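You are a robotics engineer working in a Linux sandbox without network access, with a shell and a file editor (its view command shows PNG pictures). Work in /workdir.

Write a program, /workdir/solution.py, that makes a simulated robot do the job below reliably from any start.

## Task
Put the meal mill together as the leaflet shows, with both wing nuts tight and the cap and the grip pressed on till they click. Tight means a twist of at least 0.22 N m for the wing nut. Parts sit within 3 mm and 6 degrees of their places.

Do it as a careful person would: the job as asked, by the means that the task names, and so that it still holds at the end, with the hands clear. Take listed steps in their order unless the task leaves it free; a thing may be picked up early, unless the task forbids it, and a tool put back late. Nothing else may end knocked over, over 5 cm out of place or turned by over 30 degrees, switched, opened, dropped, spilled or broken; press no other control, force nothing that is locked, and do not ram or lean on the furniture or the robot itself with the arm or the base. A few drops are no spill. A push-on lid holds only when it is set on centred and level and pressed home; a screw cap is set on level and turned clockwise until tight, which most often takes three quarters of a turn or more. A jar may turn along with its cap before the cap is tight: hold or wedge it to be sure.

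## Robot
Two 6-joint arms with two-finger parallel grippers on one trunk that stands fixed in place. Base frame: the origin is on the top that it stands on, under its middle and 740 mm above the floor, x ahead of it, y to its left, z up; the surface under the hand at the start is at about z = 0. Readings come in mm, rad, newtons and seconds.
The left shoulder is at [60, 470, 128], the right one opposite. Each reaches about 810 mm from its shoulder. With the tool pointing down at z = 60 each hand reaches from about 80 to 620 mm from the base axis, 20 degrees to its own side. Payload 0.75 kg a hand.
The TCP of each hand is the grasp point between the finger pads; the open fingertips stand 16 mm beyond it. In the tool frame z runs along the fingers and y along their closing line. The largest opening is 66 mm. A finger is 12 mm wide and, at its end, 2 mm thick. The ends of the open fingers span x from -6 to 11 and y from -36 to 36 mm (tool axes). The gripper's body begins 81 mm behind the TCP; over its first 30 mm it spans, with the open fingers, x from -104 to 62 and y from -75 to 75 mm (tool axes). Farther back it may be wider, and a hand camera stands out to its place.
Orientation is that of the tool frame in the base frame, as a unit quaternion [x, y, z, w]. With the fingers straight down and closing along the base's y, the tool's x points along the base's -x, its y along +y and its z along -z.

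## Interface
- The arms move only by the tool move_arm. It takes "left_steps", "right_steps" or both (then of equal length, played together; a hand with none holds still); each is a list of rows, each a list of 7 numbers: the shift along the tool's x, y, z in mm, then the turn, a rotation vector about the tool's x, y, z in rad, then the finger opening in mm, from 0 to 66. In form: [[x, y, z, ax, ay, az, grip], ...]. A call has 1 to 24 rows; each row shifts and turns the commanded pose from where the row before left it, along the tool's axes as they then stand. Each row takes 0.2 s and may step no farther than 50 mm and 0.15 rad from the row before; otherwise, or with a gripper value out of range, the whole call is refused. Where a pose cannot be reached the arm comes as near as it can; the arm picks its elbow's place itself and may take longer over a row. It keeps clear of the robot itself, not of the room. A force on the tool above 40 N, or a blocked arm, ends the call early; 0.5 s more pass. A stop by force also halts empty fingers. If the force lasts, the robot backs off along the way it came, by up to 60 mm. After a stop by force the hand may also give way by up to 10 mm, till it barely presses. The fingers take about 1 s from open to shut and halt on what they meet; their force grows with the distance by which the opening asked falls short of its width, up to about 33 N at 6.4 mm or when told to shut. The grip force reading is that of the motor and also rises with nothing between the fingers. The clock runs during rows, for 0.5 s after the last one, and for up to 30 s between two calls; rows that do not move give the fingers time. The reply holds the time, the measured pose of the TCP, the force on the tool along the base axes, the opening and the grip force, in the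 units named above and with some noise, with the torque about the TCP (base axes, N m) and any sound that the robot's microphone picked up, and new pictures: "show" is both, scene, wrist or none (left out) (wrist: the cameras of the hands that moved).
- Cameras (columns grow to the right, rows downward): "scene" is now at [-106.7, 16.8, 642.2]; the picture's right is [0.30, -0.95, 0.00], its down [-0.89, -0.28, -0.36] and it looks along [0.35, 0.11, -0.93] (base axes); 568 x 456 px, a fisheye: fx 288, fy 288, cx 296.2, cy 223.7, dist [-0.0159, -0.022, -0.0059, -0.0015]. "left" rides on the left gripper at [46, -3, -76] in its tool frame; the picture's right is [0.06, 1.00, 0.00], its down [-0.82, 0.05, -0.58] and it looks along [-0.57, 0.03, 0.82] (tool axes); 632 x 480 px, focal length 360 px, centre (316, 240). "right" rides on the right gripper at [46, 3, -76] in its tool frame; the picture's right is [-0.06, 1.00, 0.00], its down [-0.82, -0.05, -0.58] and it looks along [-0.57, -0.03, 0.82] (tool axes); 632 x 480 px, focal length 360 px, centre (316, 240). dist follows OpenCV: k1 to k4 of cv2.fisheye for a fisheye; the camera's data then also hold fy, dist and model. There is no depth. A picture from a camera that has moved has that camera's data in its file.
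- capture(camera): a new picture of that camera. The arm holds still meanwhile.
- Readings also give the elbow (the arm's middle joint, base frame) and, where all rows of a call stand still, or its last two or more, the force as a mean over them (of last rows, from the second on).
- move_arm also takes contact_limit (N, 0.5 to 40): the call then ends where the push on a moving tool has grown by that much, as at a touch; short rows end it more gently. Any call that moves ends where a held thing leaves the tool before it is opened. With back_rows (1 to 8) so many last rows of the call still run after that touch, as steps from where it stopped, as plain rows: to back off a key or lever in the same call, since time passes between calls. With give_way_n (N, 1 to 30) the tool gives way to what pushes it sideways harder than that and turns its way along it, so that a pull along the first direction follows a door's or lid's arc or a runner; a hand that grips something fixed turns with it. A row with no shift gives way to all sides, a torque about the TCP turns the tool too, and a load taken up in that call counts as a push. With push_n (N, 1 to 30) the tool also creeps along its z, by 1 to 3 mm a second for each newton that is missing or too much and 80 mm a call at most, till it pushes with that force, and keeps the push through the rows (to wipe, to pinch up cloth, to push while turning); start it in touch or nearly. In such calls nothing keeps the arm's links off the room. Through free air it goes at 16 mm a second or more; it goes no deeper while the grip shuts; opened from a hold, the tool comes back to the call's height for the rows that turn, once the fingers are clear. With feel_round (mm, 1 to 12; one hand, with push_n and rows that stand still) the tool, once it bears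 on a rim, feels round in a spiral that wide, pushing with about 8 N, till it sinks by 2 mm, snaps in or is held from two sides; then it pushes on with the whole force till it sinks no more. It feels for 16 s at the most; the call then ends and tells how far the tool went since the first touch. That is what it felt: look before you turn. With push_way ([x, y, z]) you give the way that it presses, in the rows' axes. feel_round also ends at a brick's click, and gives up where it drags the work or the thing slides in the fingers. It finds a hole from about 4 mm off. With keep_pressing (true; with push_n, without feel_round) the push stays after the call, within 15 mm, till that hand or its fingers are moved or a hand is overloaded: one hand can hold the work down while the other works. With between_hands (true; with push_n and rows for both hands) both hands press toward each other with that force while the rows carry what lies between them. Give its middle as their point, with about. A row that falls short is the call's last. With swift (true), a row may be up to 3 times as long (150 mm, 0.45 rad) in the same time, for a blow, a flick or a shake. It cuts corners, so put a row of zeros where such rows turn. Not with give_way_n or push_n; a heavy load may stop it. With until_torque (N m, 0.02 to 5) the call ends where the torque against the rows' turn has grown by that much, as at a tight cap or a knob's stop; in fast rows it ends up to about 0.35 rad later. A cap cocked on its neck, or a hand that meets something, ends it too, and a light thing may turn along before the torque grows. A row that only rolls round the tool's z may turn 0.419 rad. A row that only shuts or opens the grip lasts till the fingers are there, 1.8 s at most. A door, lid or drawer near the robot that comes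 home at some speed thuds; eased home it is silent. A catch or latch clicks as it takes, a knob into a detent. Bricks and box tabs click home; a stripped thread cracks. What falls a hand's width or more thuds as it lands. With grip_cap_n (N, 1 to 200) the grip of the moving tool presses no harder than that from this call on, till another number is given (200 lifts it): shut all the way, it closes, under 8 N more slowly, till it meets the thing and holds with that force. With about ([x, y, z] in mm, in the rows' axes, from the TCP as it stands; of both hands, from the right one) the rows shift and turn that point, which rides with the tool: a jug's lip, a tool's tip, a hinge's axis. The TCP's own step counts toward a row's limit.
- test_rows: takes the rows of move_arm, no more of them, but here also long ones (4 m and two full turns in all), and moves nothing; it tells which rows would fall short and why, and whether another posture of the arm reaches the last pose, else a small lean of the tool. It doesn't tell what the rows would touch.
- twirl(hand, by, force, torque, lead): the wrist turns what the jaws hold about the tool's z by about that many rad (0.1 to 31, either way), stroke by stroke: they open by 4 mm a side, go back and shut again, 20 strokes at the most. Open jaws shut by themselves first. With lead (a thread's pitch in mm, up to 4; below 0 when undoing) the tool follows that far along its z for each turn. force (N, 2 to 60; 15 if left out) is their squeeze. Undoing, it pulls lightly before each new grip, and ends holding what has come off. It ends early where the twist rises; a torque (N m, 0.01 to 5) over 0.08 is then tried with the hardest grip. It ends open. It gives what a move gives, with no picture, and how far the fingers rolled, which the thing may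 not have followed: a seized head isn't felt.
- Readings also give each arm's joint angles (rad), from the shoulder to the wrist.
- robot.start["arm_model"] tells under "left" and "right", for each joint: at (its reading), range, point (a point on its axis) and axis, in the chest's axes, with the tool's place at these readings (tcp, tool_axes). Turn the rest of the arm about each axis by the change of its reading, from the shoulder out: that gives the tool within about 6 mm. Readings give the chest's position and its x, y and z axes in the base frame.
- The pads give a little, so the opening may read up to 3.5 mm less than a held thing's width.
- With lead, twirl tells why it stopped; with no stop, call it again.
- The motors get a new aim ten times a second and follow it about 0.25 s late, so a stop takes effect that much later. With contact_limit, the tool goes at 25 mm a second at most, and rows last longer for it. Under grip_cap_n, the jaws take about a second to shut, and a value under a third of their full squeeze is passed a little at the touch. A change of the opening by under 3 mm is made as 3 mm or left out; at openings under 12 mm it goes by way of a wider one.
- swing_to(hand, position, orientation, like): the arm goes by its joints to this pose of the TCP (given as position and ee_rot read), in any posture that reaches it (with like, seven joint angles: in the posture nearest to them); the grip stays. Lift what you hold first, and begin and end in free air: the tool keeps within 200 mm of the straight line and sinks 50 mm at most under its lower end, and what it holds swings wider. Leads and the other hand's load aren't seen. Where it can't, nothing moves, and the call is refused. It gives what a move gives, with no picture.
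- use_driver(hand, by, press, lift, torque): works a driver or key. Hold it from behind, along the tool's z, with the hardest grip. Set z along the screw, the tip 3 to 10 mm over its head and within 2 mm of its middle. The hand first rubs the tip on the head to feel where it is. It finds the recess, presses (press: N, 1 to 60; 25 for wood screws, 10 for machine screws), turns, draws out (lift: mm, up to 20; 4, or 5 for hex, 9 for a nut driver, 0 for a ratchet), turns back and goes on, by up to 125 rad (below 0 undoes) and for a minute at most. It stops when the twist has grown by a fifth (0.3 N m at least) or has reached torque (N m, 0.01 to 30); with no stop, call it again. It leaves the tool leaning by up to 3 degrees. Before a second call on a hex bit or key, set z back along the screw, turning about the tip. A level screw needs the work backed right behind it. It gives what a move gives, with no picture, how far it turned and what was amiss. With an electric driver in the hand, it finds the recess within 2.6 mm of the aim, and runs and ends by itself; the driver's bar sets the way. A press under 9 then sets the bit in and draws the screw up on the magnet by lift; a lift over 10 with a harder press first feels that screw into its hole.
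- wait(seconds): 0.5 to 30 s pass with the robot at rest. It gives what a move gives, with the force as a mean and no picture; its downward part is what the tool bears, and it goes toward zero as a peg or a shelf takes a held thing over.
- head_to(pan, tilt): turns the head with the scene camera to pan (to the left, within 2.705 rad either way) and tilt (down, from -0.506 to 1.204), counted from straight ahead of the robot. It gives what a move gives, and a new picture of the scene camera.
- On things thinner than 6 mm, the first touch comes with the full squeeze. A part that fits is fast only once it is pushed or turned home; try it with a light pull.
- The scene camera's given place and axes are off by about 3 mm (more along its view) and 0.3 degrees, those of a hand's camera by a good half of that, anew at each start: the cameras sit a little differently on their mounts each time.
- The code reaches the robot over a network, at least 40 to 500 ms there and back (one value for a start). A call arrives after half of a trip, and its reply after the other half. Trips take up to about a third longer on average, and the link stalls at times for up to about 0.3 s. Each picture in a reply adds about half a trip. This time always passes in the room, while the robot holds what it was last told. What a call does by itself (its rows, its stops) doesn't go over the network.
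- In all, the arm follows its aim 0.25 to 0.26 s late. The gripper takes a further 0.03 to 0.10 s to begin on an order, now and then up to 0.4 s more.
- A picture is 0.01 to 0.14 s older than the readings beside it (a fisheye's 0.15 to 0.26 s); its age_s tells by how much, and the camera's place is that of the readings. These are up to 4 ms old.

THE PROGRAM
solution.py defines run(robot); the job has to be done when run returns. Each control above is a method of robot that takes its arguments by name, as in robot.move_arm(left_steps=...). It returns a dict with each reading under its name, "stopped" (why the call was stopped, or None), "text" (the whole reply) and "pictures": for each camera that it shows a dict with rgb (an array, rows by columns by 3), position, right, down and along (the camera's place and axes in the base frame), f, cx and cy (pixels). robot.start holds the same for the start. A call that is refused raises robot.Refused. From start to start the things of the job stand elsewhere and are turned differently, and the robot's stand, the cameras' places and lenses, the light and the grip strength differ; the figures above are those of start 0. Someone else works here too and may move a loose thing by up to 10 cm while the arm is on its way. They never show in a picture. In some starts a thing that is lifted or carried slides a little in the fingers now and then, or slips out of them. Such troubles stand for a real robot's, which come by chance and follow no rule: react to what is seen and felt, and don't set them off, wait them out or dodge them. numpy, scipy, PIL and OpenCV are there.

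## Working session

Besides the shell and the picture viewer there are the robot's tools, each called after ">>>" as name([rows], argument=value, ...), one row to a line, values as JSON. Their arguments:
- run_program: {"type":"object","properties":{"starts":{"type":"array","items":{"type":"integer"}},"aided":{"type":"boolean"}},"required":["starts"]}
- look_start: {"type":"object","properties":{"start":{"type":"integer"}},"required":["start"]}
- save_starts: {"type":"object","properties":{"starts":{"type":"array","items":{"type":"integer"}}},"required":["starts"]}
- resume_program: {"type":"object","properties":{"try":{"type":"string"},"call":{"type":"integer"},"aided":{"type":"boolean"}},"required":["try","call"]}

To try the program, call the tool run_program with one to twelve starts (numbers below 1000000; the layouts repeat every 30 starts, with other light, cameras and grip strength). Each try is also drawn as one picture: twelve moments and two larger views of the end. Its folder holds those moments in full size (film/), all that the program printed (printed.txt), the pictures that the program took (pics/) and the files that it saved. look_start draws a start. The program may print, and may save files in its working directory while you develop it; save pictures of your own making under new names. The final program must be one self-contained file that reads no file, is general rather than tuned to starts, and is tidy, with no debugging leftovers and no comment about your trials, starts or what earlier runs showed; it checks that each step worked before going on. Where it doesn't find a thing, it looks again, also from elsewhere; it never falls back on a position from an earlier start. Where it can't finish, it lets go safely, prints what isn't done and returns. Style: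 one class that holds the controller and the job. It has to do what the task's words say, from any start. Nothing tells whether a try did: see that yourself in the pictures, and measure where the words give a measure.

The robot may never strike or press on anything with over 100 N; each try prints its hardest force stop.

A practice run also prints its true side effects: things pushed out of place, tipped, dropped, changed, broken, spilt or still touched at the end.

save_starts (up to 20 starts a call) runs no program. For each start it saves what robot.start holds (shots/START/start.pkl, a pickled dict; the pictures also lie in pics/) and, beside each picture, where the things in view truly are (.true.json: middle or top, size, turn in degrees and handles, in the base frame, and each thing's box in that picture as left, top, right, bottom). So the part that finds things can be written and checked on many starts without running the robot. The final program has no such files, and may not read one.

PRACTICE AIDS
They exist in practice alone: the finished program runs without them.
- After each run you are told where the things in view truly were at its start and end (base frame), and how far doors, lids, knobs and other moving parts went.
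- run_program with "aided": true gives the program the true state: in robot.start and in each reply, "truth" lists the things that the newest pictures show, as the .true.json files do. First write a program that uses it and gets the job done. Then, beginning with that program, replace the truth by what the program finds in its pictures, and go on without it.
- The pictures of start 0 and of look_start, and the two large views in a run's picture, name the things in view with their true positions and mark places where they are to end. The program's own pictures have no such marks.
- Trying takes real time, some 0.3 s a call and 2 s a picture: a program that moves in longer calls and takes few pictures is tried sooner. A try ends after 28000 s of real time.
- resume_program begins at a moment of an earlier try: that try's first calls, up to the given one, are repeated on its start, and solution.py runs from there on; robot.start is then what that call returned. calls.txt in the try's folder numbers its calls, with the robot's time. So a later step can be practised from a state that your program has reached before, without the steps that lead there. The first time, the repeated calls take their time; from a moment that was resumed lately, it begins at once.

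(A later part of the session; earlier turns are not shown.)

```bash
cd /workdir; sed -n 258,495p src/g_work.py
```

```text
    def before_seat(self, step, move, distance):
        """The pose of a part on its way, so far before its seat."""
        pose = self.seat_of(step) @ shift(*(-distance * step.seat[:3, :3].T @ step.way)) @ move.goal
        if step.name == 'bridge' and distance > 40:
            pose = shift(*(placed(self.named('shaft').pose, (0, 0, 196)) - self.mill.pose[:3, 3])[:2]) @ pose
        return pose

    def tool_for(self, step, move, distance):
        return self.before_seat(step, move, distance) @ inv(self.arms[move.hand].held)

    def ahead(self, step, move):
        """How far the load has still to go."""
        return (self.seat_of(step) - self.arms[move.hand].load.pose)[:3, 3] @ self.way_of(step)

    def advance(self, step, move, distance, stride):
        """Moves the load on along its way, a stride at a time, till it falls short. Returns whether it got there."""
        ahead = self.ahead(step, move)
        for target in np.linspace(ahead, distance, int(abs(ahead - distance) / stride) + 2)[1:]:
            self.straight(move.hand, self.tool_for(step, move, target), 2.5, touching=True, onward=True)
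            if self.ahead(step, move) - target > 4.5:
                return False
        return True

    def wiggle(self, step, move, radius):
        """Presses the load lightly on what stops it, while it circles and turns a little."""
        hand, share = move.hand, np.linspace(0, 1, 24)
        sway = radius * np.sin(pi * share) * [np.cos(6 * pi * share), np.sin(6 * pi * share)]
        poses = (self.before_seat(step, move, self.ahead(step, move) - 3.5) @ shift(*sway)
                 @ rz(step.slew * np.sin(2 * pi * share)) @ inv(self.arms[hand].held))
        path = self.joints_for(hand, poses)
        if joint_room(path).min() > -JOINT_SPARE:
            self.follow(hand, path, touching=True, onward=True)

    def astray(self, step, move):
        """How far the load's nose is beside its way."""
        offset = (self.arms[move.hand].load.pose - self.before_seat(step, move, self.ahead(step, move)))[:3]
        return norm(np.cross(offset @ np.append(step.nose, 1), self.way_of(step)))

    def has_room(self, step, move):
        """Whether the hand can get to the seat with the load as it lies in the fingers."""
        hand, arm = move.hand, self.arms[move.hand]
        tools = [self.tool_for(step, move, distance) for distance in (step.entry, step.gates[0], move.drop)]
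        path, points = self.joints_for(hand, np.array(tools)), self.fixtures([arm.load])
        return (joint_room(path).min() > -JOINT_SPARE
                and all(self.clearance(hand, q, points, arm.width, enough=2, laden=False) > -2 for q in path))

    def aim_at(self, step, move, gate):
        """Lines the load up, by sight, just before a gate. Returns whether that worked."""
        hand, way, arm = move.hand, self.way_of(step), self.arms[move.hand]
        for attempt in range(4):
            self.sight(hand, placed(self.before_seat(step, move, gate), step.nose))
            self.report('sighted', arm.load, self.before_seat(step, move, gate + 4))
            if gate != step.gates[0]:
                self.lead_shaft()
            if not self.has_room(step, move):
                return False
            fit = min(arm.load.fit, self.named('crank').fit if step.base == 'crank' else 1)
            error = self.error_from(hand, self.tool_for(step, move, self.ahead(step, move)))
            sure = error < 3 + attempt / 2 and fit > 0.5 - 0.08 * attempt
            self.settle(hand, self.tool_for(step, move, gate + (4 if sure else 7)), way, 4.0)
            self.report('settled', arm.load, self.before_seat(step, move, gate + 4))
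            if sure:
                return True
        return False

    def lead_shaft(self):
        """Takes it that the part which is threaded on the loose shaft leads it upright."""
        if not self.is_seated('bush'):
            self.right_turning()

    def pass_gate(self, step, move, gate):
        """Leads the load through a gate, and from the last one on to its seat. Returns whether it got there."""
        hand, load, last = move.hand, self.arms[move.hand].load, gate == step.gates[-1]
        past = move.drop + step.click if last else gate - 9
        for attempt in range(4):
            if gate != step.gates[0] and not attempt:
                self.advance(step, move, gate + 3, 14)
            elif not self.aim_at(step, move, gate):
                break
            for wiggles in range(2):
                if wiggles:
                    self.wiggle(step, move, 1.5 + 0.5 * attempt)
                if self.advance(step, move, max(gate - 9, past - step.beyond), 5) and past < gate - 9:
                    self.advance(step, move, past - step.beyond, 10)
                self.check_hold(hand)
                short = self.ahead(step, move) - past
                self.report('gate %d/%d short %.1f' % (gate, wiggles, short), load, self.before_seat(step, move, gate))
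                if short < -5.5 or self.astray(step, move) > 6 or load.fit < 0.25:
                    break
                if short < (4 if past < gate - 9 else min(3, gate - 4 - past)) or last and short + past < step.drop:
                    self.lead_shaft()
                    return True
            back = max(8, gate + 6 - self.ahead(step, move))
            self.straight(hand, shift(*(-back * self.way_of(step))) @ self.pose_at(hand), 3, touching=True)
        return False

    def seat_error(self, step, move, thing, sides, allowed=0.0):
        """Finds a part that was let go on the mill. Returns how far it is cocked, or stands higher than allowed."""
        sigma, screens = (1, 1, 3, 0.02, 0.02, 0.1), self.seated_parts()
        thing.pose = self.before_seat(step, move, 0) @ step.rest
        views = self.sight(move.hand, middle_of(thing), thing, sides)
        best = thing.fit + 0.08, thing.fit, thing.pose
        for distance in range(0, int(step.gates[0]) + 8, 6) if thing.fit < 0.62 else ():
            thing.pose = self.before_seat(step, move, distance) @ step.rest
            if thing.kind.order in (2, 4) and thing.name != 'bridge':
                best_turn(views, thing)
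            refine(views, [thing], [loose(thing, sigma)], (9, 5, 3, 2), screens)
            best = max(best, (thing.fit, thing.fit, thing.pose), key=lambda trial: trial[0])
        _, thing.fit, thing.pose = best
        if thing.fit < 0.45:
            cocked = Record(kind=thing.kind, pose=self.before_seat(step, move, 3) @ step.rest)
            improve(views, cocked, (1.5, 1.5, 3, 0.1, 0.1, 0.1), shift(*middle_of(cocked)),
                    hops_for(thing.kind, (2, 3), (3, 0.1), (4, 0.1)), screens)
            if cocked.fit > 0.55:
                thing.fit, thing.pose = cocked.fit, cocked.pose
        home = self.before_seat(step, move, 0) @ step.rest
        self.report('let go', thing, home)
        tilt = norm(np.cross(home[:3, 2], thing.pose[:3, 2])) * (50 if thing.name == 'bridge' else 25)
        return max((home - thing.pose)[:3, 3] @ self.way_of(step) - allowed, tilt)

    def recover(self, thing):
        """Looks on the table for a part that was lost. Returns whether it is found."""
        self.forget(thing)
        for everywhere in (False, True, False, True):
            self.search(thing.name, everywhere)
            for other in self.all_named(thing.name):
                if not (other.seated or other.sure):
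                    self.inspect(other)
            if thing.name not in self.missing() and all(other.sure for other in self.all_named(thing.name)):
                return True
        return False

    def insert(self, step, move):
        """Brings the load to its seat and lets go of it there. Returns whether it sits there."""
        hand, arm = move.hand, self.arms[move.hand]
        thing, first = arm.load, step.gates[0]
        entry = shift(z=30 * step.way[0]) @ self.tool_for(step, move, step.entry)
        if not (self.has_room(step, move) and self.travel(hand, self.joints_for(hand, entry))):
            return False
        self.straight(hand, self.tool_for(step, move, step.entry))
        arm.later = [self.tool_for(step, move, distance) @ shift(z=-back)
                     for distance, back in ((step.entry, 0), (first, 0), (0, 0), (0, move.grip.run_up - 15))]
        if step.entry > first + 40:
            self.sight(hand, middle_of(thing), sides=1)
            self.report('entry', thing, self.before_seat(step, move, step.entry))
        self.straight(hand, self.tool_for(step, move, first + 11), 5)
        for _ in range(3):
            gates = [gate for gate in step.gates if gate < self.ahead(step, move) + 3] or step.gates[-1:]
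            try:
                if not (all(self.pass_gate(step, move, gate) for gate in gates) or step.click and self.clicked):
                    break
                if step.click:
                    self.push_home(hand, middle_of(thing), self.way_of(step), step.click + 6)
            except InterruptedError as slip:
                print(slip)
            self.release(hand, move.grip)
            for sides in (1, 2):
                error = self.seat_error(step, move, thing, sides, max(0, move.drop - 3.2))
                if thing.fit > 0.55:
                    break
            home = error < 2.2 + step.click
            if step.click and self.clicked:
                thing.fit, home = 1.0, True
            if thing.fit < 0.45 and self.recover(thing):
                return False
            if thing.fit < 0.45:
                if thing.fit < 0.25 or not home:
                    raise RuntimeError(f'the {thing.name} is lost')
                thing.pose = self.before_seat(step, move, 0) @ step.rest
                self.things.append(thing)
            if home:
                thing.seated = True
                return True
            self.open_to(hand, move.grip.width + 12)
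            if not self.grasp(thing, hand, move.grip):
                return False
        self.straight(hand, self.tool_for(step, move, step.entry), 5, touching=True)
        self.straight(hand, entry)
        return False

    # --------------------------------------------------------------------- fastening

    def stand_over(self, thing, base, spot, opening, tip=None):
        """Brings the fingertips, as upright as can be, over a part on the mill and to a spot in the frame of base.

        The point of the fingertips that is meant lies at x = tip or, without that, on the axis
        of the last joint. Returns the hand that stands there, or None.
        """
        point = placed(base.pose, spot)
        for lean, hand in product(range(0, 41, 2), sorted(SIDE, key=lambda hand: norm(SHOULDER[hand] - point))):
            x, y = placed(inv(self.arms[hand].mount), (0, 0, 16))[:2] if tip is None else (tip, 0)
            axes = pointing(np.arctan2(*(point - SHOULDER[hand])[1::-1]), radians(lean)) @ shift(-x, -y, -16)
            poses = shift(*point) @ shift(z=np.array([0, 32])) @ axes
            if joint_room(self.joints_for(hand, poses)).min() > 0.04:
                break
        else:
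            return None
        self.park(OTHER[hand])
        self.arms[hand].order = FULL_OPENING
        if not self.travel(hand, self.joints_for(hand, poses[1])):
            return None
        self.arms[hand].later = [pose @ rz(roll) for pose in poses for roll in np.linspace(-2.8, 2.8, 9)]
        self.sight(hand, point, thing)
        self.open_to(hand, opening)
        goal = shift(*placed(base.pose, spot)) @ axes
        miss = self.settle(hand, goal, tolerance=0.8)
        self.report('over lean %d miss %.1f' % (lean, miss), Record(pose=self.pose_at(hand)), goal)
        if miss > 2.5:
            self.stand_back(hand)
            return None
        return hand

    def stand_back(self, hand):
        """Lifts the hand clear of the work and opens it."""
        goal = shift(z=32) @ self.pose_at(hand)
        self.straight(hand, goal)
        self.open_to(hand, FULL_OPENING)
        if (goal - self.pose_at(hand))[2, 3] > 7:
            self.straight(hand, goal)

    def rolled(self, hand):
        """The angle of the last joint, clockwise from above."""
        return SIDE[hand] * self.arms[hand].joints[5]

    def roll(self, hand, angle, pace=0.14, ease=0.0, **options):
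        """Turns the last joint to an angle. Returns whether it got there.

        The other joints are meanwhile taken back towards their stance, by the share ease.
        """
        arm = self.arms[hand]
        first = backward(hand, arm.aim)
        change = np.append(ease * (arm.stance - arm.joints)[:5].clip(-0.02, 0.02), SIDE[hand] * angle - first[5])
        path = np.linspace(first, first + change, int(abs(change).max() / pace) + 2)[1:]
        return self.send(hand, forward(hand, path), **options)

    def twist(self, hand):
        """The torque with which the work resists a clockwise turn."""
        return -np.dot(self.reply[hand + '_moment'], forward(hand, self.arms[hand].joints)[:3, 2])
```

```bash
cd /workdir; cat src/d_job.py
```

```text
# --------------------------------------------------------------------------- the job

DOWN = np.array([0.0, 0.0, -1.0])
ROOM_HIGH = np.array([395.0, 740.0, 2000.0])
WORK_AREA = np.array(list(product(range(-320, 321, 40), range(-500, 501, 40), [10])), float)
SHELVES = {'mill': (74, 84, 8.0), 'block': (35, 55, 26.0), 'board': (50, 50, 12.0), 'rest': (28, 51, 12.0)}
KEEP_OUT_RADIUS, KEEP_OUT_TOP, KEEP_OFF_POLE = 120.0, 93.0, 56.0
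SLACK = 1.0
BRIDGE_TOP = 194.7
THREAD_PITCH = 1.25
SNUG_TURN = 5.75 * 2 * pi
FORK_PLAY = 0.73
ROLL_RANGE = 2.8
DROOP = shift(12) @ ry(radians(6.5)) @ shift(-12)


def stage(name, base, seat, gates, entry=None, way=DOWN, drop=2.0, order=None, nose=(0, 0, 0), click=0.0, slew=0.0,
          beyond=0.0, rest=np.eye(4)):
    """One part's place in the frame of its base, and the way in.

    Gates are the distances before the seat at which its nose has to find a close fit, and
    entry is where it is still clear of everything. Where it sticks, it is turned to and fro
    by slew. It may be let go drop mm before the seat, or is led against a stop by aiming
    beyond it, or has to be pressed for its last click mm. Once let go, it moves by rest.
    """
    return Record(name=name, base=base, seat=seat, gates=gates, entry=entry or gates[0] + 24, way=np.array(way),
                  drop=drop, order=order or KINDS[name].order, nose=nose, click=click, slew=slew, beyond=beyond,
                  rest=rest)


STAGES = [
    stage('pan', 'mill', shift(-18.5, 0, 8.5) @ rz(-pi / 2), (89,), 104, (1.0, 0, 0), 0, nose=(0, 45, 34), beyond=6),
    stage('shaft', 'mill', shift(z=52), (22,), 57, nose=(0, 0, 38)),
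    stage('cone burr', 'shaft', shift(z=28), (168, 138, 68), drop=20, slew=0.2),
    stage('worm', 'shaft', shift(z=62), (134, 104, 34), drop=12, slew=0.2),
    stage('ring burr', 'mill', shift(z=80) @ rz(pi / 2), (15,), 195, drop=6, slew=0.06),
    stage('hopper', 'mill', shift(z=99), (50, 10), 176, nose=(0, 0, 66), slew=0.02),
    stage('spacer', 'mill', shift(0, POST, 164.7), (43.5,)),
    stage('spacer', 'mill', shift(0, -POST, 164.7), (43.5,)),
    stage('bridge', 'mill', shift(z=184.7), (63.5, 23.5), slew=0.02),
    stage('bush', 'shaft', shift(z=132.7), (63.5, 33.5, 10)),
    stage('wing nut', 'mill', shift(0, POST, 202.5), (5.5,), 30, drop=0.5, order=ROUND, beyond=2.5),
    stage('wing nut', 'mill', shift(0, -POST, 202.5), (5.5,), 30, drop=0.5, order=ROUND, beyond=2.5),
    stage('setting ring', 'shaft', shift(z=154.7), (41.5, 11.5)),
    stage('crank', 'shaft', shift(z=168.7), (27.5, 14.5), order=4, slew=0.14, rest=DROOP),
    stage('grip', 'crank', shift(CRANK_ARM, 0, 14), (31,), drop=0, click=5),
    stage('cap', 'shaft', shift(z=184), (12,), drop=0, click=4),
]
CRANK_STAGE = STAGES[-3]


def is_tight(twists):
    """Whether the twists read in small steps, in N m, show a tight nut. Some 0.1 N m is the wrist's friction."""
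    return max(twists, default=0) > 0.5 or sum(twist > 0.38 for twist in twists) > 16


class Assembler:
    """Controls both arms and does the job."""

    def __init__(self, robot):
        self.robot = robot
        self.random = np.random.default_rng(0)
        self.things = []
        self.sightings = []
        self.misses = []
        self.failures = []
        self.doubts = Counter()
        self.clicked = False
        self.jolted = False
        self.table_colour = {}
        self.mill = None
        self.floor = 215.0
        self.arms = {}
        for hand in SIDE:
            read = reading_pose(robot.start, hand)
            lens = inv(read) @ camera_pose(robot.start['pictures'][hand])
            self.arms[hand] = Record(
                given_lens=lens, lens=lens, base=np.eye(4), offsets=np.zeros(6), mount=np.eye(4), trim=np.eye(4),
                aim=read, trust=0, joints=backward(hand, read), goal=None, stance=None, later=[],
                way=np.zeros(6), lag=np.zeros(6), borne=np.zeros(6), view=None, move=None,
                order=FULL_OPENING, opening=robot.start[hand + '_opening'], load=None, held=None, width=0.0,
                rest=backward(hand, shift(250, -450 * SIDE[hand], 330) @ pointing(0.3 * SIDE[hand], 0)))

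    # ------------------------------------------------------------------------ moving

    def pose_at(self, hand, joints=None):
        """The true pose of the tool at these joint readings, or at the present ones."""
        arm = self.arms[hand]
        joints = arm.joints if joints is None else joints
        return arm.base @ forward(hand, joints + arm.offsets) @ arm.mount @ arm.trim

    def joints_for(self, hand, pose):
        arm = self.arms[hand]
        return backward(hand, inv(arm.base) @ pose @ inv(arm.mount @ arm.trim)) - arm.offsets

    def listen(self, reply):
        heard = reply.get('heard') or ''
        self.clicked |= 'click' in heard or 'snap' in heard
        self.jolted |= 'thud' in heard
        return reply

    def note(self, reply):
        """Takes in the readings of a reply."""
        self.reply = self.listen(reply)
        for hand, arm in self.arms.items():
            joints = backward(hand, reading_pose(reply, hand))
            arm.joints = np.where(np.isnan(joints), arm.joints, joints)
            arm.opening = reply[hand + '_opening']
            if arm.load is not None:
                arm.load.pose = self.pose_at(hand) @ arm.held

    def send(self, hand, aims, **options):
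        """Commands a row for each aim. Returns whether all of them were carried out."""
        arm, poses = self.arms[hand], [self.arms[hand].aim]
        for aim in aims:
            step = step_of(inv(poses[-1]) @ aim)
            poses += list(between(poses[-1], aim, int(max(norm(step[:3]) / 49, norm(step[3:]) / 0.148)) + 1))
        for first in range(0, len(poses) - 1, 24):
            batch = np.array(poses[first:first + 25])
            rows = [[*step, float(arm.order)] for step in step_of(inv(batch[:-1]) @ batch[1:]).tolist()]
            reply = self.robot.move_arm(**{hand + '_steps': rows}, **options)
            self.note(reply)
            short = reply['stopped'] or 'as far as the arm can' in reply['text']
            arm.aim, arm.trust = batch[-1], 0 if short else arm.trust - len(rows)
            if reply['stopped']:
                # From a stop till its next swing, the robot makes up for the arm's sag by itself.
                arm.aim, arm.borne = reading_pose(reply, hand), arm.borne + arm.lag
                arm.lag, arm.way = np.zeros((2, 6))
            if arm.load is not None and ('left the tool' in reply['text'] or arm.opening < arm.width / 2 - 2):
                name, arm.load = arm.load.name, None
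                raise InterruptedError(f'the {name} has slipped out of the {hand} hand')
            if short:
                return False
        return True

    def regain(self, hand):
        """Makes the arm's commanded pose a known one, by a swing to where it stands.

        It is trusted for some hundred rows, in which their small errors add up.
        """
        arm = self.arms[hand]
        lag = np.clip(arm.lag + arm.borne, -0.015, 0.015)
        joints = np.clip(arm.joints + lag, JOINT_LOW - JOINT_SPARE, JOINT_HIGH + JOINT_SPARE)
        aim = forward(hand, joints)
        with suppress(self.robot.Refused):
            self.note(self.robot.swing_to(hand=hand, position=aim[:3, 3].tolist(),
                                          orientation=Rotation.from_matrix(aim[:3, :3]).as_quat().tolist(),
                                          like=np.insert(joints, 2, 0).tolist()))
            arm.aim, arm.trust, arm.lag = aim, 500, lag
            arm.borne, arm.way = np.zeros((2, 6))

    def follow(self, hand, path, touching=False, onward=False, **options):
        """Leads the joints along a path, allowing for their sag and for their friction.

        An onward path begins where the last one was to end, so a push is kept up.
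        """
        arm, aims = self.arms[hand], []
        last, run = arm.goal if onward else arm.joints, np.zeros(6)
        for joints in path:
            change, last = joints - last, joints
            arm.way = np.clip(arm.way + change / 0.002, -1, 1)
            run = np.where(run * change < 0, 0, run) + change
            aims.append(joints + arm.lag + JOINT_FRICTION * arm.way)
        aims = np.clip(aims, JOINT_LOW - JOINT_SPARE - 0.02, JOINT_HIGH + JOINT_SPARE)
        done = self.send(hand, forward(hand, aims), **options)
        arm.goal = last if done else arm.joints
        if done and not touching:
            arm.lag = np.clip(arm.lag + 0.8 * (abs(run) > 0.005) * (last - arm.joints), -0.05, 0.05)
        return done

    def straight(self, hand, pose, pace=10.0, **options):
        """Moves the tool along a straight line, by about pace mm a row."""
        start = self.pose_at(hand, self.arms[hand].goal if options.get('onward') else None)
        step = step_of(inv(start) @ pose)
        count = int(max(norm(step[:3]), 200 * norm(step[3:])) / pace) + 1
        path = self.joints_for(hand, between(start, pose, count))
        path = path[np.cumsum(joint_room(path) < -JOINT_SPARE) == 0]
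        return len(path) > 0 and self.follow(hand, path, **options) and len(path) == count

    def error_from(self, hand, pose, way=DOWN):
        """How far the tool is from a pose; an error along way counts half."""
        error = step_of(inv(pose) @ self.pose_at(hand))
        offset = pose[:3, :3] @ error[:3]
        return max(norm(np.cross(offset, way)), abs(offset @ way) / 2, norm(error[3:]) * 45)

    def settle(self, hand, pose, way=DOWN, back=7.0, tolerance=0.6, tries=5):
        """Brings the tool exactly to a pose, with all joints arriving as if it went on along way."""
        goal = self.joints_for(hand, pose)
        before = self.joints_for(hand, shift(*(-back * way)) @ pose)
        if min(joint_room(goal), joint_room(before)) < -JOINT_SPARE:
            return np.inf
        before -= 0.007 * np.where(goal > before, 1, -1)
        arm, error = self.arms[hand], np.inf
        for _ in range(tries):
            lead, lag, last = int(norm((before - arm.joints) * JOINT_LEVER) / 15) + 2, arm.lag, error
            self.follow(hand, [*np.linspace(arm.joints, before, lead)[1:], before, *np.linspace(before, goal, 6)[1:]])
            error = self.error_from(hand, pose, way)
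            if error > max(2.5, 0.8 * last):
                arm.lag = lag
                break
            if error < tolerance:
                break
        return error

    def open_to(self, hand, opening, **options):
        arm = self.arms[hand]
        arm.order = float(np.clip(opening, 0, FULL_OPENING))
        self.send(hand, [arm.aim] * 2, **options)

    def fixtures(self, without=()):
        """Points on all that stands still."""
        clouds = [placed(t.pose, t.kind.cloud) for t in self.things if not any(t is w for w in without)]
        return np.concatenate([*clouds, FEET_CLOUD]).astype(np.float32)

    def arm_rods(self, hand, joints):
        elbow, wrist, _ = (frame[:3, 3] for frame in links(hand, joints + self.arms[hand].offsets))
        return rod(elbow, wrist, 36), rod(SHOULDER[hand], elbow, 45)

    def arm_cloud(self, hand, joints):
        rods = [loft.reshape(-1, 3) for loft in self.arm_rods(hand, joints)]
        return np.concatenate([placed(self.pose_at(hand, joints), HAND_CLOUD), *rods]).astype(np.float32)

    def arm_mesh(self, hand):
        arm, tool = self.arms[hand], self.pose_at(hand)
        return solid(*(placed(tool, loft) for loft in (*fingers(arm.opening, 1.5), *HAND_BODY)),
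                     *(loft[[0, -1]] for loft in self.arm_rods(hand, arm.joints)))

    def obstacles(self, hand):
        """Points on all that this hand could hit."""
        other = OTHER[hand]
        return np.r_[self.fixtures([self.arms[hand].load]), self.arm_cloud(other, self.arms[other].joints)]

    def clearance(self, hand, joints, points, opening=None, floor=0.0, enough=40.0, laden=True):
        """The least gap between the arm, at these joints, and the points, the table or the walls."""
        arm = self.arms[hand]
        opening = arm.order if opening is None else opening
        elbow, wrist, tool = links(hand, joints + arm.offsets)
        elbow, wrist, tool = elbow[:3, 3], wrist[:3, 3], arm.base @ tool @ arm.mount
        corners = placed(tool, spread(HAND_CORNERS, opening))
        laden = laden and arm.load is not None
        if laden:
            load = box_corners(arm.load.kind.mesh.corners)
            corners = np.r_[corners, placed(tool @ arm.held, load)]
        reach = np.r_[corners, [wrist, elbow]] - self.mill.pose[:3, 3]
        gaps = [enough, corners[:, 2].min() - max(floor, self.floor), (ROOM_HIGH - reach).min()]
        # The robot keeps the hand, as it reads it, out of a cylinder round the arm's foot and off the head's pole.
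        if norm((corners - SHOULDER[hand])[:, :2], axis=1).min() < KEEP_OUT_RADIUS + enough + 25:
            skin = placed(forward(hand, joints), spread(HAND_SKIN, opening))
            gaps.append(np.maximum(norm((skin - SHOULDER[hand])[:, :2], axis=1) - KEEP_OUT_RADIUS,
                                   skin[:, 2] - KEEP_OUT_TOP).min())
        if from_pole(corners) < KEEP_OFF_POLE + enough + 50:
            gaps.append(from_pole(placed(forward(hand, joints), HAND_SKIN[HAND_SKIN[:, 2] < -60])) - KEEP_OFF_POLE)
        near = within(points, corners.min(0) - enough, corners.max(0) + enough)
        if laden:
            inside = placed(inv(tool @ arm.held), near)
            gaps.append(np.maximum(load.min(0) - inside, inside - load.max(0)).max(1).min(initial=enough))
        near = ((near - tool[:3, 3]) @ tool[:3, :3]).astype(np.float32)
        gaps.append(gap(within(near, (-107 - enough, -999, -999), (68 + enough, 999, enough - 64)), BODY_PLANES) - 2)
        near[:, 1] = abs(near[:, 1]) - opening / 2
        gaps.append(gap(within(near, np.array([-27, 0, -75]) - enough, np.array([27, 24, 16]) + enough), FINGER_PLANES))
        for start, end, radius in ((wrist, elbow, 40), (elbow, 0.6 * elbow + 0.4 * SHOULDER[hand], 44)):
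            near = within(points, np.minimum(start, end) - radius - enough, np.maximum(start, end) + radius + enough)
            near = near - start
            share = np.clip(near @ (end - start) / norm(end - start) ** 2, 0, 1)
            gaps.append(norm(near - share[:, None] * (end - start), axis=1).min(initial=99) - radius)
        return min(gaps)

    def route(self, hand, goal, margin):
        """Joint positions by which the arm gets to goal without touching anything, if there are any."""
        arm, points = self.arms[hand], self.obstacles(hand)
        ends = np.array([arm.joints, goal])
        end_gaps = np.array([self.clearance(hand, q, points, enough=margin + 3) for q in ends])
        end_spots = forward(hand, ends)[:, :3, 3]

        def free(joints):
            away = norm(end_spots - forward(hand, joints)[:3, 3], axis=1)
            need = min(margin, (end_gaps - 3 + 0.12 * away).min())
            return self.clearance(hand, joints, points, enough=margin) >= need

        nodes = [arm.rest]
        for end in ends:
            pose = self.pose_at(hand, end)
            nodes += [self.joints_for(hand, shift(z=rise) @ pose @ shift(z=-back))
                      for rise, back in ((25, 0), (60, 0), (130, 0), (0, 40), (40, 70))]
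            nodes += [end - (0, lift, bend, 0, 0, 0)
                      for lift, bend in ((0.15, 0), (0.35, 0), (0.7, 0), (0.6, -0.4), (0.2, 0.5))]
        for extra in (0, 25, 60, 120):
            mixes = self.random.uniform(size=(extra, 6))
            nodes += list(ends[0] * mixes + ends[1] * (1 - mixes) - (0, 0.4, 0, 0, 0, 0)
                          + self.random.normal(size=(extra, 6)) * 0.35)
            nodes = [q for q in nodes if joint_room(q) > 0 and free(q)]
            graph = np.array([*ends, *nodes])
            lengths = norm((graph[:, None] - graph) * JOINT_LEVER, axis=2) + 30
            tested = set()
            while True:
                total, before = dijkstra(lengths, indices=1, return_predecessors=True)
                if np.isinf(total[0]):
                    break
                chain = [0]
                while chain[-1] != 1:
                    chain.append(before[chain[-1]])
                for a, b in zip(chain, chain[1:]):
                    if (a, b) not in tested:
                        tested.add((a, b))
                        steps = np.linspace(graph[a], graph[b], int(lengths[a, b] / 20) + 2)[1:-1]
                        if not all(free(q) for q in self.random.permutation(steps)):
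                            lengths[a, b] = lengths[b, a] = 0
                            break
                else:
                    return list(graph[chain])
        return []

    def travel(self, hand, goal, margin=25.0):
        """Takes the arm through free air to the joint position goal."""
        if joint_room(goal) < -JOINT_SPARE:
            return False
        if self.arms[hand].trust <= 0:
            self.regain(hand)
        route = self.route(hand, goal, margin) or self.route(hand, goal, margin / 2.5)
        path = []
        for first, last in zip(route, route[1:]):
            count = int(norm((last - first) * JOINT_LEVER) / 32) + 3
            path += [first + (last - first) * (1 - np.cos(pi * (i + 1) / count)) / 2 for i in range(count)]
        self.arms[hand].trim = np.eye(4)
        return bool(path) and self.follow(hand, path)

    def park(self, hand):
        arm = self.arms[hand]
        for _ in range(3):
            if abs(arm.joints - arm.rest).max() < 0.1 or self.travel(hand, arm.rest):
                break
```

```bash
cd /workdir; cat src/e_look.py
```

```text
    # ----------------------------------------------------------------------- looking

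    def look(self, camera):
        """Takes a picture and gives it its true pose, its edges and its colours."""
        picture = self.listen(self.robot.capture(camera=camera))['pictures'][camera]
        image = cv2.GaussianBlur(100 * picture['rgb'].astype(np.uint16), (0, 0), 0.7)
        view = Record(camera=camera, image=image, focal=picture['f'], dist=picture.get('dist'),
                      centre=np.array([picture['cx'], picture['cy']]) - 0.5, pose=camera_pose(picture), screens=[])
        if camera in SIDE:
            arm = self.arms[camera]
            view.joints, view.pose = arm.joints, self.pose_at(camera) @ arm.lens
            view.screens.append(facing(solid(*fingers(arm.opening, 0.9)), inv(arm.lens)))
        view.screens += [facing(self.arm_mesh(hand), inv(view.pose)) for hand in SIDE if hand != camera]
        self.digest(view)
        return view

    def digest(self, view):
        view.clear = np.ones(view.image.shape[:2], np.uint8)
        for screen in view.screens:
            view.clear *= 1 - silhouette(view, screen)
        view.edges = edge_map(view.image) * view.clear[..., None]
        spots = self.shown(view, view.pose, WORK_AREA + (self.mill.pose[:3, 3] if self.mill else (300, 0, 0)))[1]
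        if len(spots) > 15 or view.camera not in self.table_colour:
            self.table_colour[view.camera] = np.median(view.image[spots[:, 1], spots[:, 0]], axis=0)
        view.colours = colour_maps(view.image, view.clear, self.table_colour[view.camera])

    @staticmethod
    def shown(view, pose, points, border=4):
        """Which points this view's camera would show from a pose, and their pixels."""
        seen = placed(inv(pose), points)
        pixels = np.round(project(view, seen).clip(-9, 9999)).astype(int)
        shown = (seen[:, 2] > 1) & in_picture(view, pixels, border)
        shown[shown] = view.clear[pixels[shown, 1], pixels[shown, 0]] > 0
        return shown, pixels[shown]

    def viewpoints(self, hand, target, distances, elevations, rolls=(0,), turn=15):
        """The joint positions at which the hand's camera looks at a point."""
        distance, elevation, heading, roll = np.array(
            list(product(distances, elevations, range(0, 360, turn), rolls)), float).T
        tools = pointing(radians(heading), radians(55 - elevation)) @ rz(radians(roll))
        cameras = tools @ self.arms[hand].lens
        tools[:, :3, 3] = target - cameras[:, :3, 3] - cameras[:, :3, 2] * distance[:, None]
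        joints = self.joints_for(hand, tools)
        return joints[joint_room(joints) > 0.05]

    def face(self, hand, target, radius, distances, elevations, cost_of, keep_off=(), floor=50.0):
        """Takes the hand's camera to a clear view of a point. cost_of judges the lines of sight."""
        arm = self.arms[hand]
        choices = self.viewpoints(hand, target, distances, elevations)
        eyes = (self.pose_at(hand, choices) @ arm.lens)[:, :3, 3]
        costs = cost_of(target - eyes) + norm((choices - arm.joints) * JOINT_LEVER, axis=1) / 1800
        points = np.concatenate([self.obstacles(hand), *keep_off])
        around = points[norm(points - target, axis=1) > radius] - target
        tries = 3
        for i in np.argsort(costs):
            ray = unit(eyes[i] - target)
            ahead = around[(around @ ray > 0) & (around @ ray < norm(eyes[i] - target))]
            if (tries and norm(np.cross(ahead, ray), axis=1).min(initial=99) > 9
                    and self.clearance(hand, choices[i], points, FULL_OPENING, floor, 22) >= 22):
                arm.order, tries = FULL_OPENING, tries - 1
                if self.travel(hand, choices[i]):
                    return True
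        return False

    # ------------------------------------------------------------------- calibrating

    def find_mill(self):
        """Finds the mill's body, the largest red thing, with the head's camera."""
        kind = KINDS['mill']
        for pan, tilt in ((0.0, 1.1), (0.3, 0.95), (-0.3, 0.95)):
            self.note(self.robot.head_to(pan=pan, tilt=tilt))
            view = self.look('scene')
            spots = ground(view, np.dstack(np.indices(view.clear.shape)[::-1]), 40)
            red = (view.colours['red'] > 127) & (abs(spots - (375, 0, 40)) < (275, 450, 1)).all(2)
            count, _, sizes, centres = cv2.connectedComponentsWithStats(
                cv2.morphologyEx(red.astype(np.uint8), cv2.MORPH_OPEN, np.ones((5, 5))))
            if count > 1:
                x, y, _ = ground(view, centres[1 + sizes[1:, cv2.CC_STAT_AREA].argmax()], 45)
                mill = Record(name='mill', kind=kind, seated=True)
                starts = [shift(x, y) @ rz(radians(yaw)) for yaw in range(-40, 41, 10)]
                locate([view], mill, starts, 30, (10, 10, 0, 0, 0, 0.2))
                if mill.score > 0.4:
                    self.mill = mill
                    self.things.append(mill)
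                    return True
        return False

    def find_clutter(self):
        """Finds the tall things at the back of the table, which the arms have to keep off."""
        view = self.look('scene')
        spots = list(product(range(400, 800, 90), range(-630, 631, 90)))
        for name, yaws in (('leaflet', range(-45, 46, 15)), ('tin', [0])):
            thing = Record(name=name, kind=KINDS[name], seated=False)
            starts = [shift(x, y) @ rz(radians(yaw)) for x, y in spots for yaw in yaws]
            locate([view], thing, starts, 60, (20, 20, 0, 0, 0, 0.2), keep=5)
            if thing.score > 0.25:
                self.things.append(thing)

    def fit_lens(self, hand, views):
        """Finds where the camera truly sits on the hand, from the open fingers in its pictures."""
        arm, steps = self.arms[hand], []
        for view in views:
            seen = Record(**{**vars(view), 'pose': arm.given_lens, 'screens': [], 'edges': edge_map(view.image)})
            tips = Record(kind=Record(mesh=solid(*fingers(FULL_OPENING, 0, FINGER)), colour=None), pose=np.eye(4))
            offset, _ = best_shift(seen, tips.kind, tips.pose, 20)
            free = loose(seen, (2, 2, 2, 0.003, 0.003, 0.003), seen.pose)
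            free.step[:2] = -offset * 100 / seen.focal
            seen.pose = seen.pose @ nudge(free.step)
            refine([seen], [tips], [free], (10, 6, 4, 3, 2, 2))
            steps.append(free.step)
        arm.lens = arm.given_lens @ nudge(np.median(steps, axis=0))

    def sight_mill(self, view, reach):
        """Finds the mill in a hand's picture and keeps that for the calibration."""
        mill = self.mill
        offset, _ = best_shift(view, mill.kind, mill.pose, reach)
        view.pose = view.pose @ nudge([0, 0, 0, offset[1] / view.focal, -offset[0] / view.focal, 0])
        refine([view], [mill], [loose(view, (30, 30, 30, 0.2, 0.2, 0.2), mill.pose @ shift(z=70))],
               (14, 10, 7, 5, 3, 2, 2))
        if mill.fit > 0.4 and mill.count > 300:
            self.sightings.append((view.camera, view.joints, inv(view.pose) @ mill.pose))

    def fit_arms(self):
        """Finds the joint offsets, the hands' mounts and the mill's pose that suit all sightings."""
        first, middle = self.mill.pose, shift(z=70)

        def apply(x):
            self.mill.pose = shift(x[0], x[1]) @ first @ rz(x[2] / 300)
            for (hand, arm), (offsets, mount, base) in zip(self.arms.items(), x[3:].reshape(2, 3, 6)):
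                shoulder = shift(*SHOULDER[hand])
                arm.offsets, arm.mount = offsets / 150, nudge(mount / (3, 3, 3, 1000, 1000, 1000))
                arm.base = shoulder @ nudge(base / (5, 5, 5, 1500, 1500, 1500)) @ inv(shoulder)

        def residuals(x):
            apply(x)
            errors = np.array([inv(self.mill.pose @ middle) @ self.pose_at(hand, joints) @ self.arms[hand].lens
                               @ seen @ middle for hand, joints, seen in self.sightings])
            return np.r_[(step_of(errors) * (1, 1, 1, 120, 120, 120)).ravel(), 0.06 * x]

        best = least_squares(residuals, np.zeros(39), loss='soft_l1').x
        self.misfit = residuals(best)[:-39].reshape(-1, 6)  # dev
        apply(best)

    def tour(self, hand, goals):
        """Takes a picture from each of some joint positions high over the table."""
        arm, goals, views = self.arms[hand], list(goals), []
        while goals:
            goal = goals.pop(int(norm((goals - arm.joints) * JOINT_LEVER, axis=1).argmin()))
            if self.travel(hand, goal, 35):
                views.append(self.look(hand))
        self.park(hand)
        return views

    def calibrate(self):
        """Shows the mill to each hand's camera from widely different postures. Returns the views."""
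        views = []
        for hand in SIDE:
            points, choices = self.obstacles(hand), []
            for distance in range(280, 700, 50):
                if len(choices) < 120 or distance < 450:
                    choices += [q for q in self.viewpoints(hand, placed(self.mill.pose, (0, 0, 70)), [distance],
                                                           range(15, 90, 8), (-30, 0, 30))
                                if self.clearance(hand, q, points, floor=225) >= 36]
            choices, chosen = np.array(choices), [self.arms[hand].joints]
            for _ in range(9):
                chosen.append(choices[norm(choices[:, None] - chosen, axis=2).min(1).argmax()])
            own = self.tour(hand, chosen[1:])
            for view in own:
                self.sight_mill(view, 60)
            self.fit_lens(hand, own)
            self.arms[hand].view = Record(**{key: getattr(own[0], key)
                                             for key in ('image', 'clear', 'focal', 'centre', 'dist')})
            views += own
        for again in (True, False):
            self.fit_arms()
            self.sightings = []
            for view in views:
                view.pose = self.pose_at(view.camera, view.joints) @ self.arms[view.camera].lens
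                if again:
                    self.sight_mill(view, 12)
        return views

    # ----------------------------------------------------------------- finding things

    def covered(self, view, pose, spots):
        """Which spots this view's camera would show well from a pose."""
        rays = pose[:3, 3] - spots
        return self.shown(view, pose, spots, 30)[0] & (norm(rays, axis=1) < 560) & (unit(rays)[:, 2] > 0.7)

    def survey(self, views):
        """Adds views from above till they show each spot of the work area twice."""
        spots = placed(self.mill.pose, WORK_AREA)
        for hand in SIDE:
            own = spots[:, 1] * SIDE[hand] < 20
            points = self.obstacles(hand)
            choices = np.concatenate([self.viewpoints(hand, spot, (400,), (65, 85), turn=45)
                                      for spot in spots[own][::5]])
            cover = np.array([self.covered(self.arms[hand].view, pose, spots) & own
                              for pose in self.pose_at(hand, choices) @ self.arms[hand].lens])
            need, goals = 2.0 - sum((self.covered(view, view.pose, spots) for view in views), 0 * spots[:, 0]), []
            while len(goals) < 9:
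                gains = cover @ need.clip(0, 2) ** 2 * self.random.uniform(0.9, 1.0, len(cover))
                best = gains.argmax()
                if gains[best] < 12:
                    break
                if self.clearance(hand, choices[best], points, floor=215) >= 36:
                    goals.append(choices[best])
                    need -= cover[best]
                cover[norm(choices - choices[best], axis=1) < 0.25] = False
            views += self.tour(hand, goals)
        self.floor = 0.0
        return views

    def levels_at(self, name, point):
        """The heights at which a thing of this name could rest near a point."""
        levels = {0.0, 12.0} if name == 'bridge' else {0.0}
        for thing in self.things:
            if thing.name in SHELVES and name not in SHELVES:
                *size, level = SHELVES[thing.name]
                if (abs(placed(inv(thing.pose), point)[:2]) < np.add(size, 8)).all():
                    levels.add(level)
        return levels

    def fitted(self, views, name, middle, reach, slack=0.0):
        """A thing of this name for each way in which it can rest near a point, fitted to the views."""
        kind, trials, lean = KINDS[name], [], 0.002
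        groups = [resting_poses(kind, *middle[:2], level, int(np.clip(300 / kind.radius, 4, 18)), [rest])
                  for level in self.levels_at(name, middle) for rest in kind.rests]
        if name == 'shaft' and middle[2] > 60:
            upright = Record(kind=kind, pose=shift(*middle[:2], 6))
            groups, lean = [[pose @ rz(yaw) for pose in leaning_poses(upright, (9,)) for yaw in (0, 0.5, 1.0)]], 0.02
        for starts in groups:
            trials.append(Record(name=name, kind=kind, seated=False, sure=False))
            trials[-1].views = locate(views, trials[-1], starts, reach, (5, 5, 0.3, lean, lean, 0.2),
                                      keep=2 + 3 * (lean > 0.01), slack=slack)
        return trials

    def weigh(self, views, name, middle):
        """A thing of this name near a point, placed and scored by the views that show it best."""
        radius = KINDS[name].radius
        ring = (middle + circle(min(radius * 0.6, 40), 0, 8))[None]
        merits = [sample(view, view.open, ring).mean() ** 2 * scale_at(view, middle)
                  * unit(view.pose[:3, 3] - middle)[2] for view in views]
        views = [views[i] for i in np.argsort(merits)[:-5:-1] if merits[i] > 0.3 * max(merits)]
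        leads = []
        for thing in self.fitted(views[:1], name, middle, 6 + radius / (2 if name == 'pan' else 4)) if views else ():
            doubt = 0.12 * sum(n == name and norm(spot - middle_of(thing)) < 15 for n, spot in self.misses)
            doubt += 0.15 * (name == 'shaft' and middle[2] < 60)
            doubt -= 0.1 * any(radius < 25 and norm(middle_of(t) - middle) < 100 for t in self.all_named('board'))
            del thing.views
            leads.append(Record(name=name, thing=thing, views=views, doubt=doubt,
                                score=match(views, thing.kind, thing.pose, 3) - doubt))
        return max(leads, key=lambda lead: lead.score, default=Record(name=name, score=0.0))

    def find(self, views, names, faintest=0.2):
        """Finds things of these names in the views and adds them to the known ones."""
        low, high = placed(self.mill.pose, WORK_AREA).min(0) - 60, placed(self.mill.pose, WORK_AREA).max(0) + 60
        cells = np.dstack(np.meshgrid(*(np.arange(low[i], high[i], CELL) for i in (0, 1)), indexing='ij'))
        for view in views:
            view.open = view.clear * ~cover(view, Record(kind=Record(mesh=FEET), pose=np.eye(4)))
            for thing in self.things:
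                if thing.name not in SHELVES or thing is self.mill:
                    view.open *= ~cover(view, thing, 10)
                    explain(view, thing)
        names = list(names)
        for shelves, least in ((True, 0.2), (False, 0.4), (False, faintest)):
            leads = self.leads(views, [name for name in names if (name in SHELVES) == shelves], cells)
            while True:
                lead = max((t for t in leads if t.name in names and t.score > least),
                           key=lambda t: t.score, default=None)
                if lead is None:
                    break
                thing, before = lead.thing, lead.score
                lead.score = thing.score = match(lead.views, thing.kind, thing.pose, 3) - lead.doubt
                if lead.score > before - 0.01:
                    self.adopt(thing, views)
                    names.remove(thing.name)
                    lead.score = 0.0

    def leads(self, views, names, cells):
        """Things of these names, weighed at the spots where their colours show."""
        votes, leads = {}, []
        for name in dict.fromkeys(names):
            kind = KINDS[name]
            heights = (40,) if name == 'hopper' else (12, 30) if kind.radius < 25 else (12,)
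            colour = 'steel' if name == 'pan' else kind.colour
            for z in heights:
                if (colour, z) not in votes:
                    votes[colour, z] = colour_vote(views, colour, np.insert(cells, 2, z, axis=2))
            spots = likely_spots(kind, [votes[colour, z] for z in heights], cells, 7)
            if name == 'shaft':
                spots[:0] = [placed(t.pose, (0, y, 104)) for t in self.all_named('block') for y in (-30, 30)]
            for number, spot in enumerate(spots):
                leads.append(self.weigh(views, name, spot))
                if kind.radius > 60 and number and max(t.score for t in leads if t.name == name) > 0.42:
                    break
        return leads

    def adopt(self, thing, views):
        """Adds a thing to the known ones, so that nothing else is seen in its place."""
        self.things.append(thing)
        for view in views:
            if thing.name not in SHELVES:
                explain(view, thing)
            else:
                view.colours['brown'] *= ~cover(view, thing)
        if thing.name == 'bridge' and thing.pose[2, 3] > 6 and not self.all_named('rest'):
            self.things.append(Record(name='rest', kind=KINDS['rest'], seated=False, pose=shift(z=-12) @ thing.pose))

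    def all_named(self, name):
        return [thing for thing in self.things if thing.name == name]

    def is_seated(self, name):
        return any(thing.seated for thing in self.all_named(name))

    def missing(self):
        """The names of the parts that have not been found."""
        names = [step.name for step in STAGES]
        for thing in self.things:
            if thing.name in names:
                names.remove(thing.name)
        return names

    def forget(self, thing):
        """Drops a part that is no longer where it was, and notes that place."""
        self.things = [other for other in self.things if other is not thing]
        self.misses.append((thing.name, middle_of(thing)))

    def views_of(self, middle, radius, distance, elevation, count=1, earlier=()):
        """Pictures of a point on the table, from as many sides."""
        views = list(earlier)

        def cost_of(rays):
            steep = abs(np.degrees(np.arcsin(unit(rays)[:, 2])) + elevation) / 40
            alike = sum((unit(rays) @ view.pose[:3, 2] - 0.7).clip(0, 1) * 8 for view in views)
            return steep + alike + norm(rays, axis=1) / 150 + self.random.uniform(0, 0.1, len(rays))

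        for _ in range(count):
            for hand in sorted(SIDE, key=lambda hand: norm(SHOULDER[hand] - middle)):
                self.park(OTHER[hand])
                if self.face(hand, middle, radius, distance + np.array([0, 40, 90]), (42, 54, 64, 75, 85), cost_of):
                    views.append(self.look(hand))
                    break
        return views

    def search(self, name, everywhere):
        """Looks for a lost part around where it was last, or on the whole table."""
        spots = [spot for missed, spot in self.misses if missed == name]
        if everywhere or not spots:
            for hand in SIDE:
                self.park(hand)
                self.open_to(hand, FULL_OPENING)
            views = self.survey([])
        else:
            views = self.views_of(spots[-1] * (1, 1, 0), 90, 340, 78, 3)
        self.find(views, self.missing(), 0.13)

    def recognise(self, views, names, middle, reach):
        """The thing, of any of these names, that close views show near a point. The first name is likeliest."""
        best = max((trial for name, way in product(names, (1, -1))
                    for trial in self.fitted(views[::way], name, middle, reach, SLACK)),
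                   key=lambda trial: trial.score + 0.02 * (trial.name == names[0]))
        if best.kind.order in (2, 4) and abs(best.pose[2, 2]) > 0.9:
            best_turn(best.views, best)
            locate(views, best, [best.pose], 1, (2, 2, 0.5, 0.002, 0.002, 0.05), slack=SLACK)
        if 0.2 < best.score < 0.55 and best.name != 'shaft':
            leaning = Record(**vars(best))
            locate(views, leaning, leaning_poses(best), 5, (5, 5, 3, 0.1, 0.1, 0.2), keep=5, slack=SLACK)
            best = leaning if leaning.score > best.score + 0.1 else best
        if best.score < 0.45 and best.name != 'shaft' and best.kind.radius > 35:
            for way in (1, -1):
                propped = Record(**vars(best))
                locate(views[::way], propped, propped_poses(best.kind, *middle[:2]), reach, (5, 5, 5, 0.1, 0.1, 0.2),
                       keep=6, slack=SLACK)
                best = propped if propped.score > max(0.42, best.score + 0.05) else best
        del best.views
        return best

    def inspect(self, thing):
        """Looks closely at a loose part, and finds out what it is and how it rests.

        Returns whether it is the part that it was taken for.
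        """
        name, kind, middle, views = thing.name, thing.kind, middle_of(thing), []
        for elevation in (62, 62) if name == 'shaft' else (75, 45):
            views = self.views_of(middle, kind.radius + 12, 130 + kind.radius * 1.3, elevation, earlier=views)
        if not views:
            if not thing.sure:
                self.forget(thing)
            return False
        doubted = self.missing() + [t.name for t in self.things if t.kind.grips and not t.sure]
        rivals = {other for other in doubted if other != name and KINDS[other].colour == kind.colour
                  and 0.6 < KINDS[other].radius / kind.radius < 1.6 and kind.radius < 45 and not thing.sure}
        for reach in np.array([12, 36]) + kind.radius / 4:
            best = self.recognise(views, [name, *sorted(rivals)], middle, reach)
            if best.score > 0.35:
                break
        known = [t for t in self.loose_parts(thing) if norm(middle_of(t) - middle_of(best)) < 8]
        if best.score < 0.35 or any(t.sure or t.name == best.name for t in known):
            self.forget(thing)
            return False
        if best.name != name and best.name not in self.missing():
            double = min((t for t in self.all_named(best.name) if not t.sure), key=lambda t: t.score)
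            double.name, double.kind = name, kind
        vars(thing).update(vars(best), sure=True)
        return best.name == name
```

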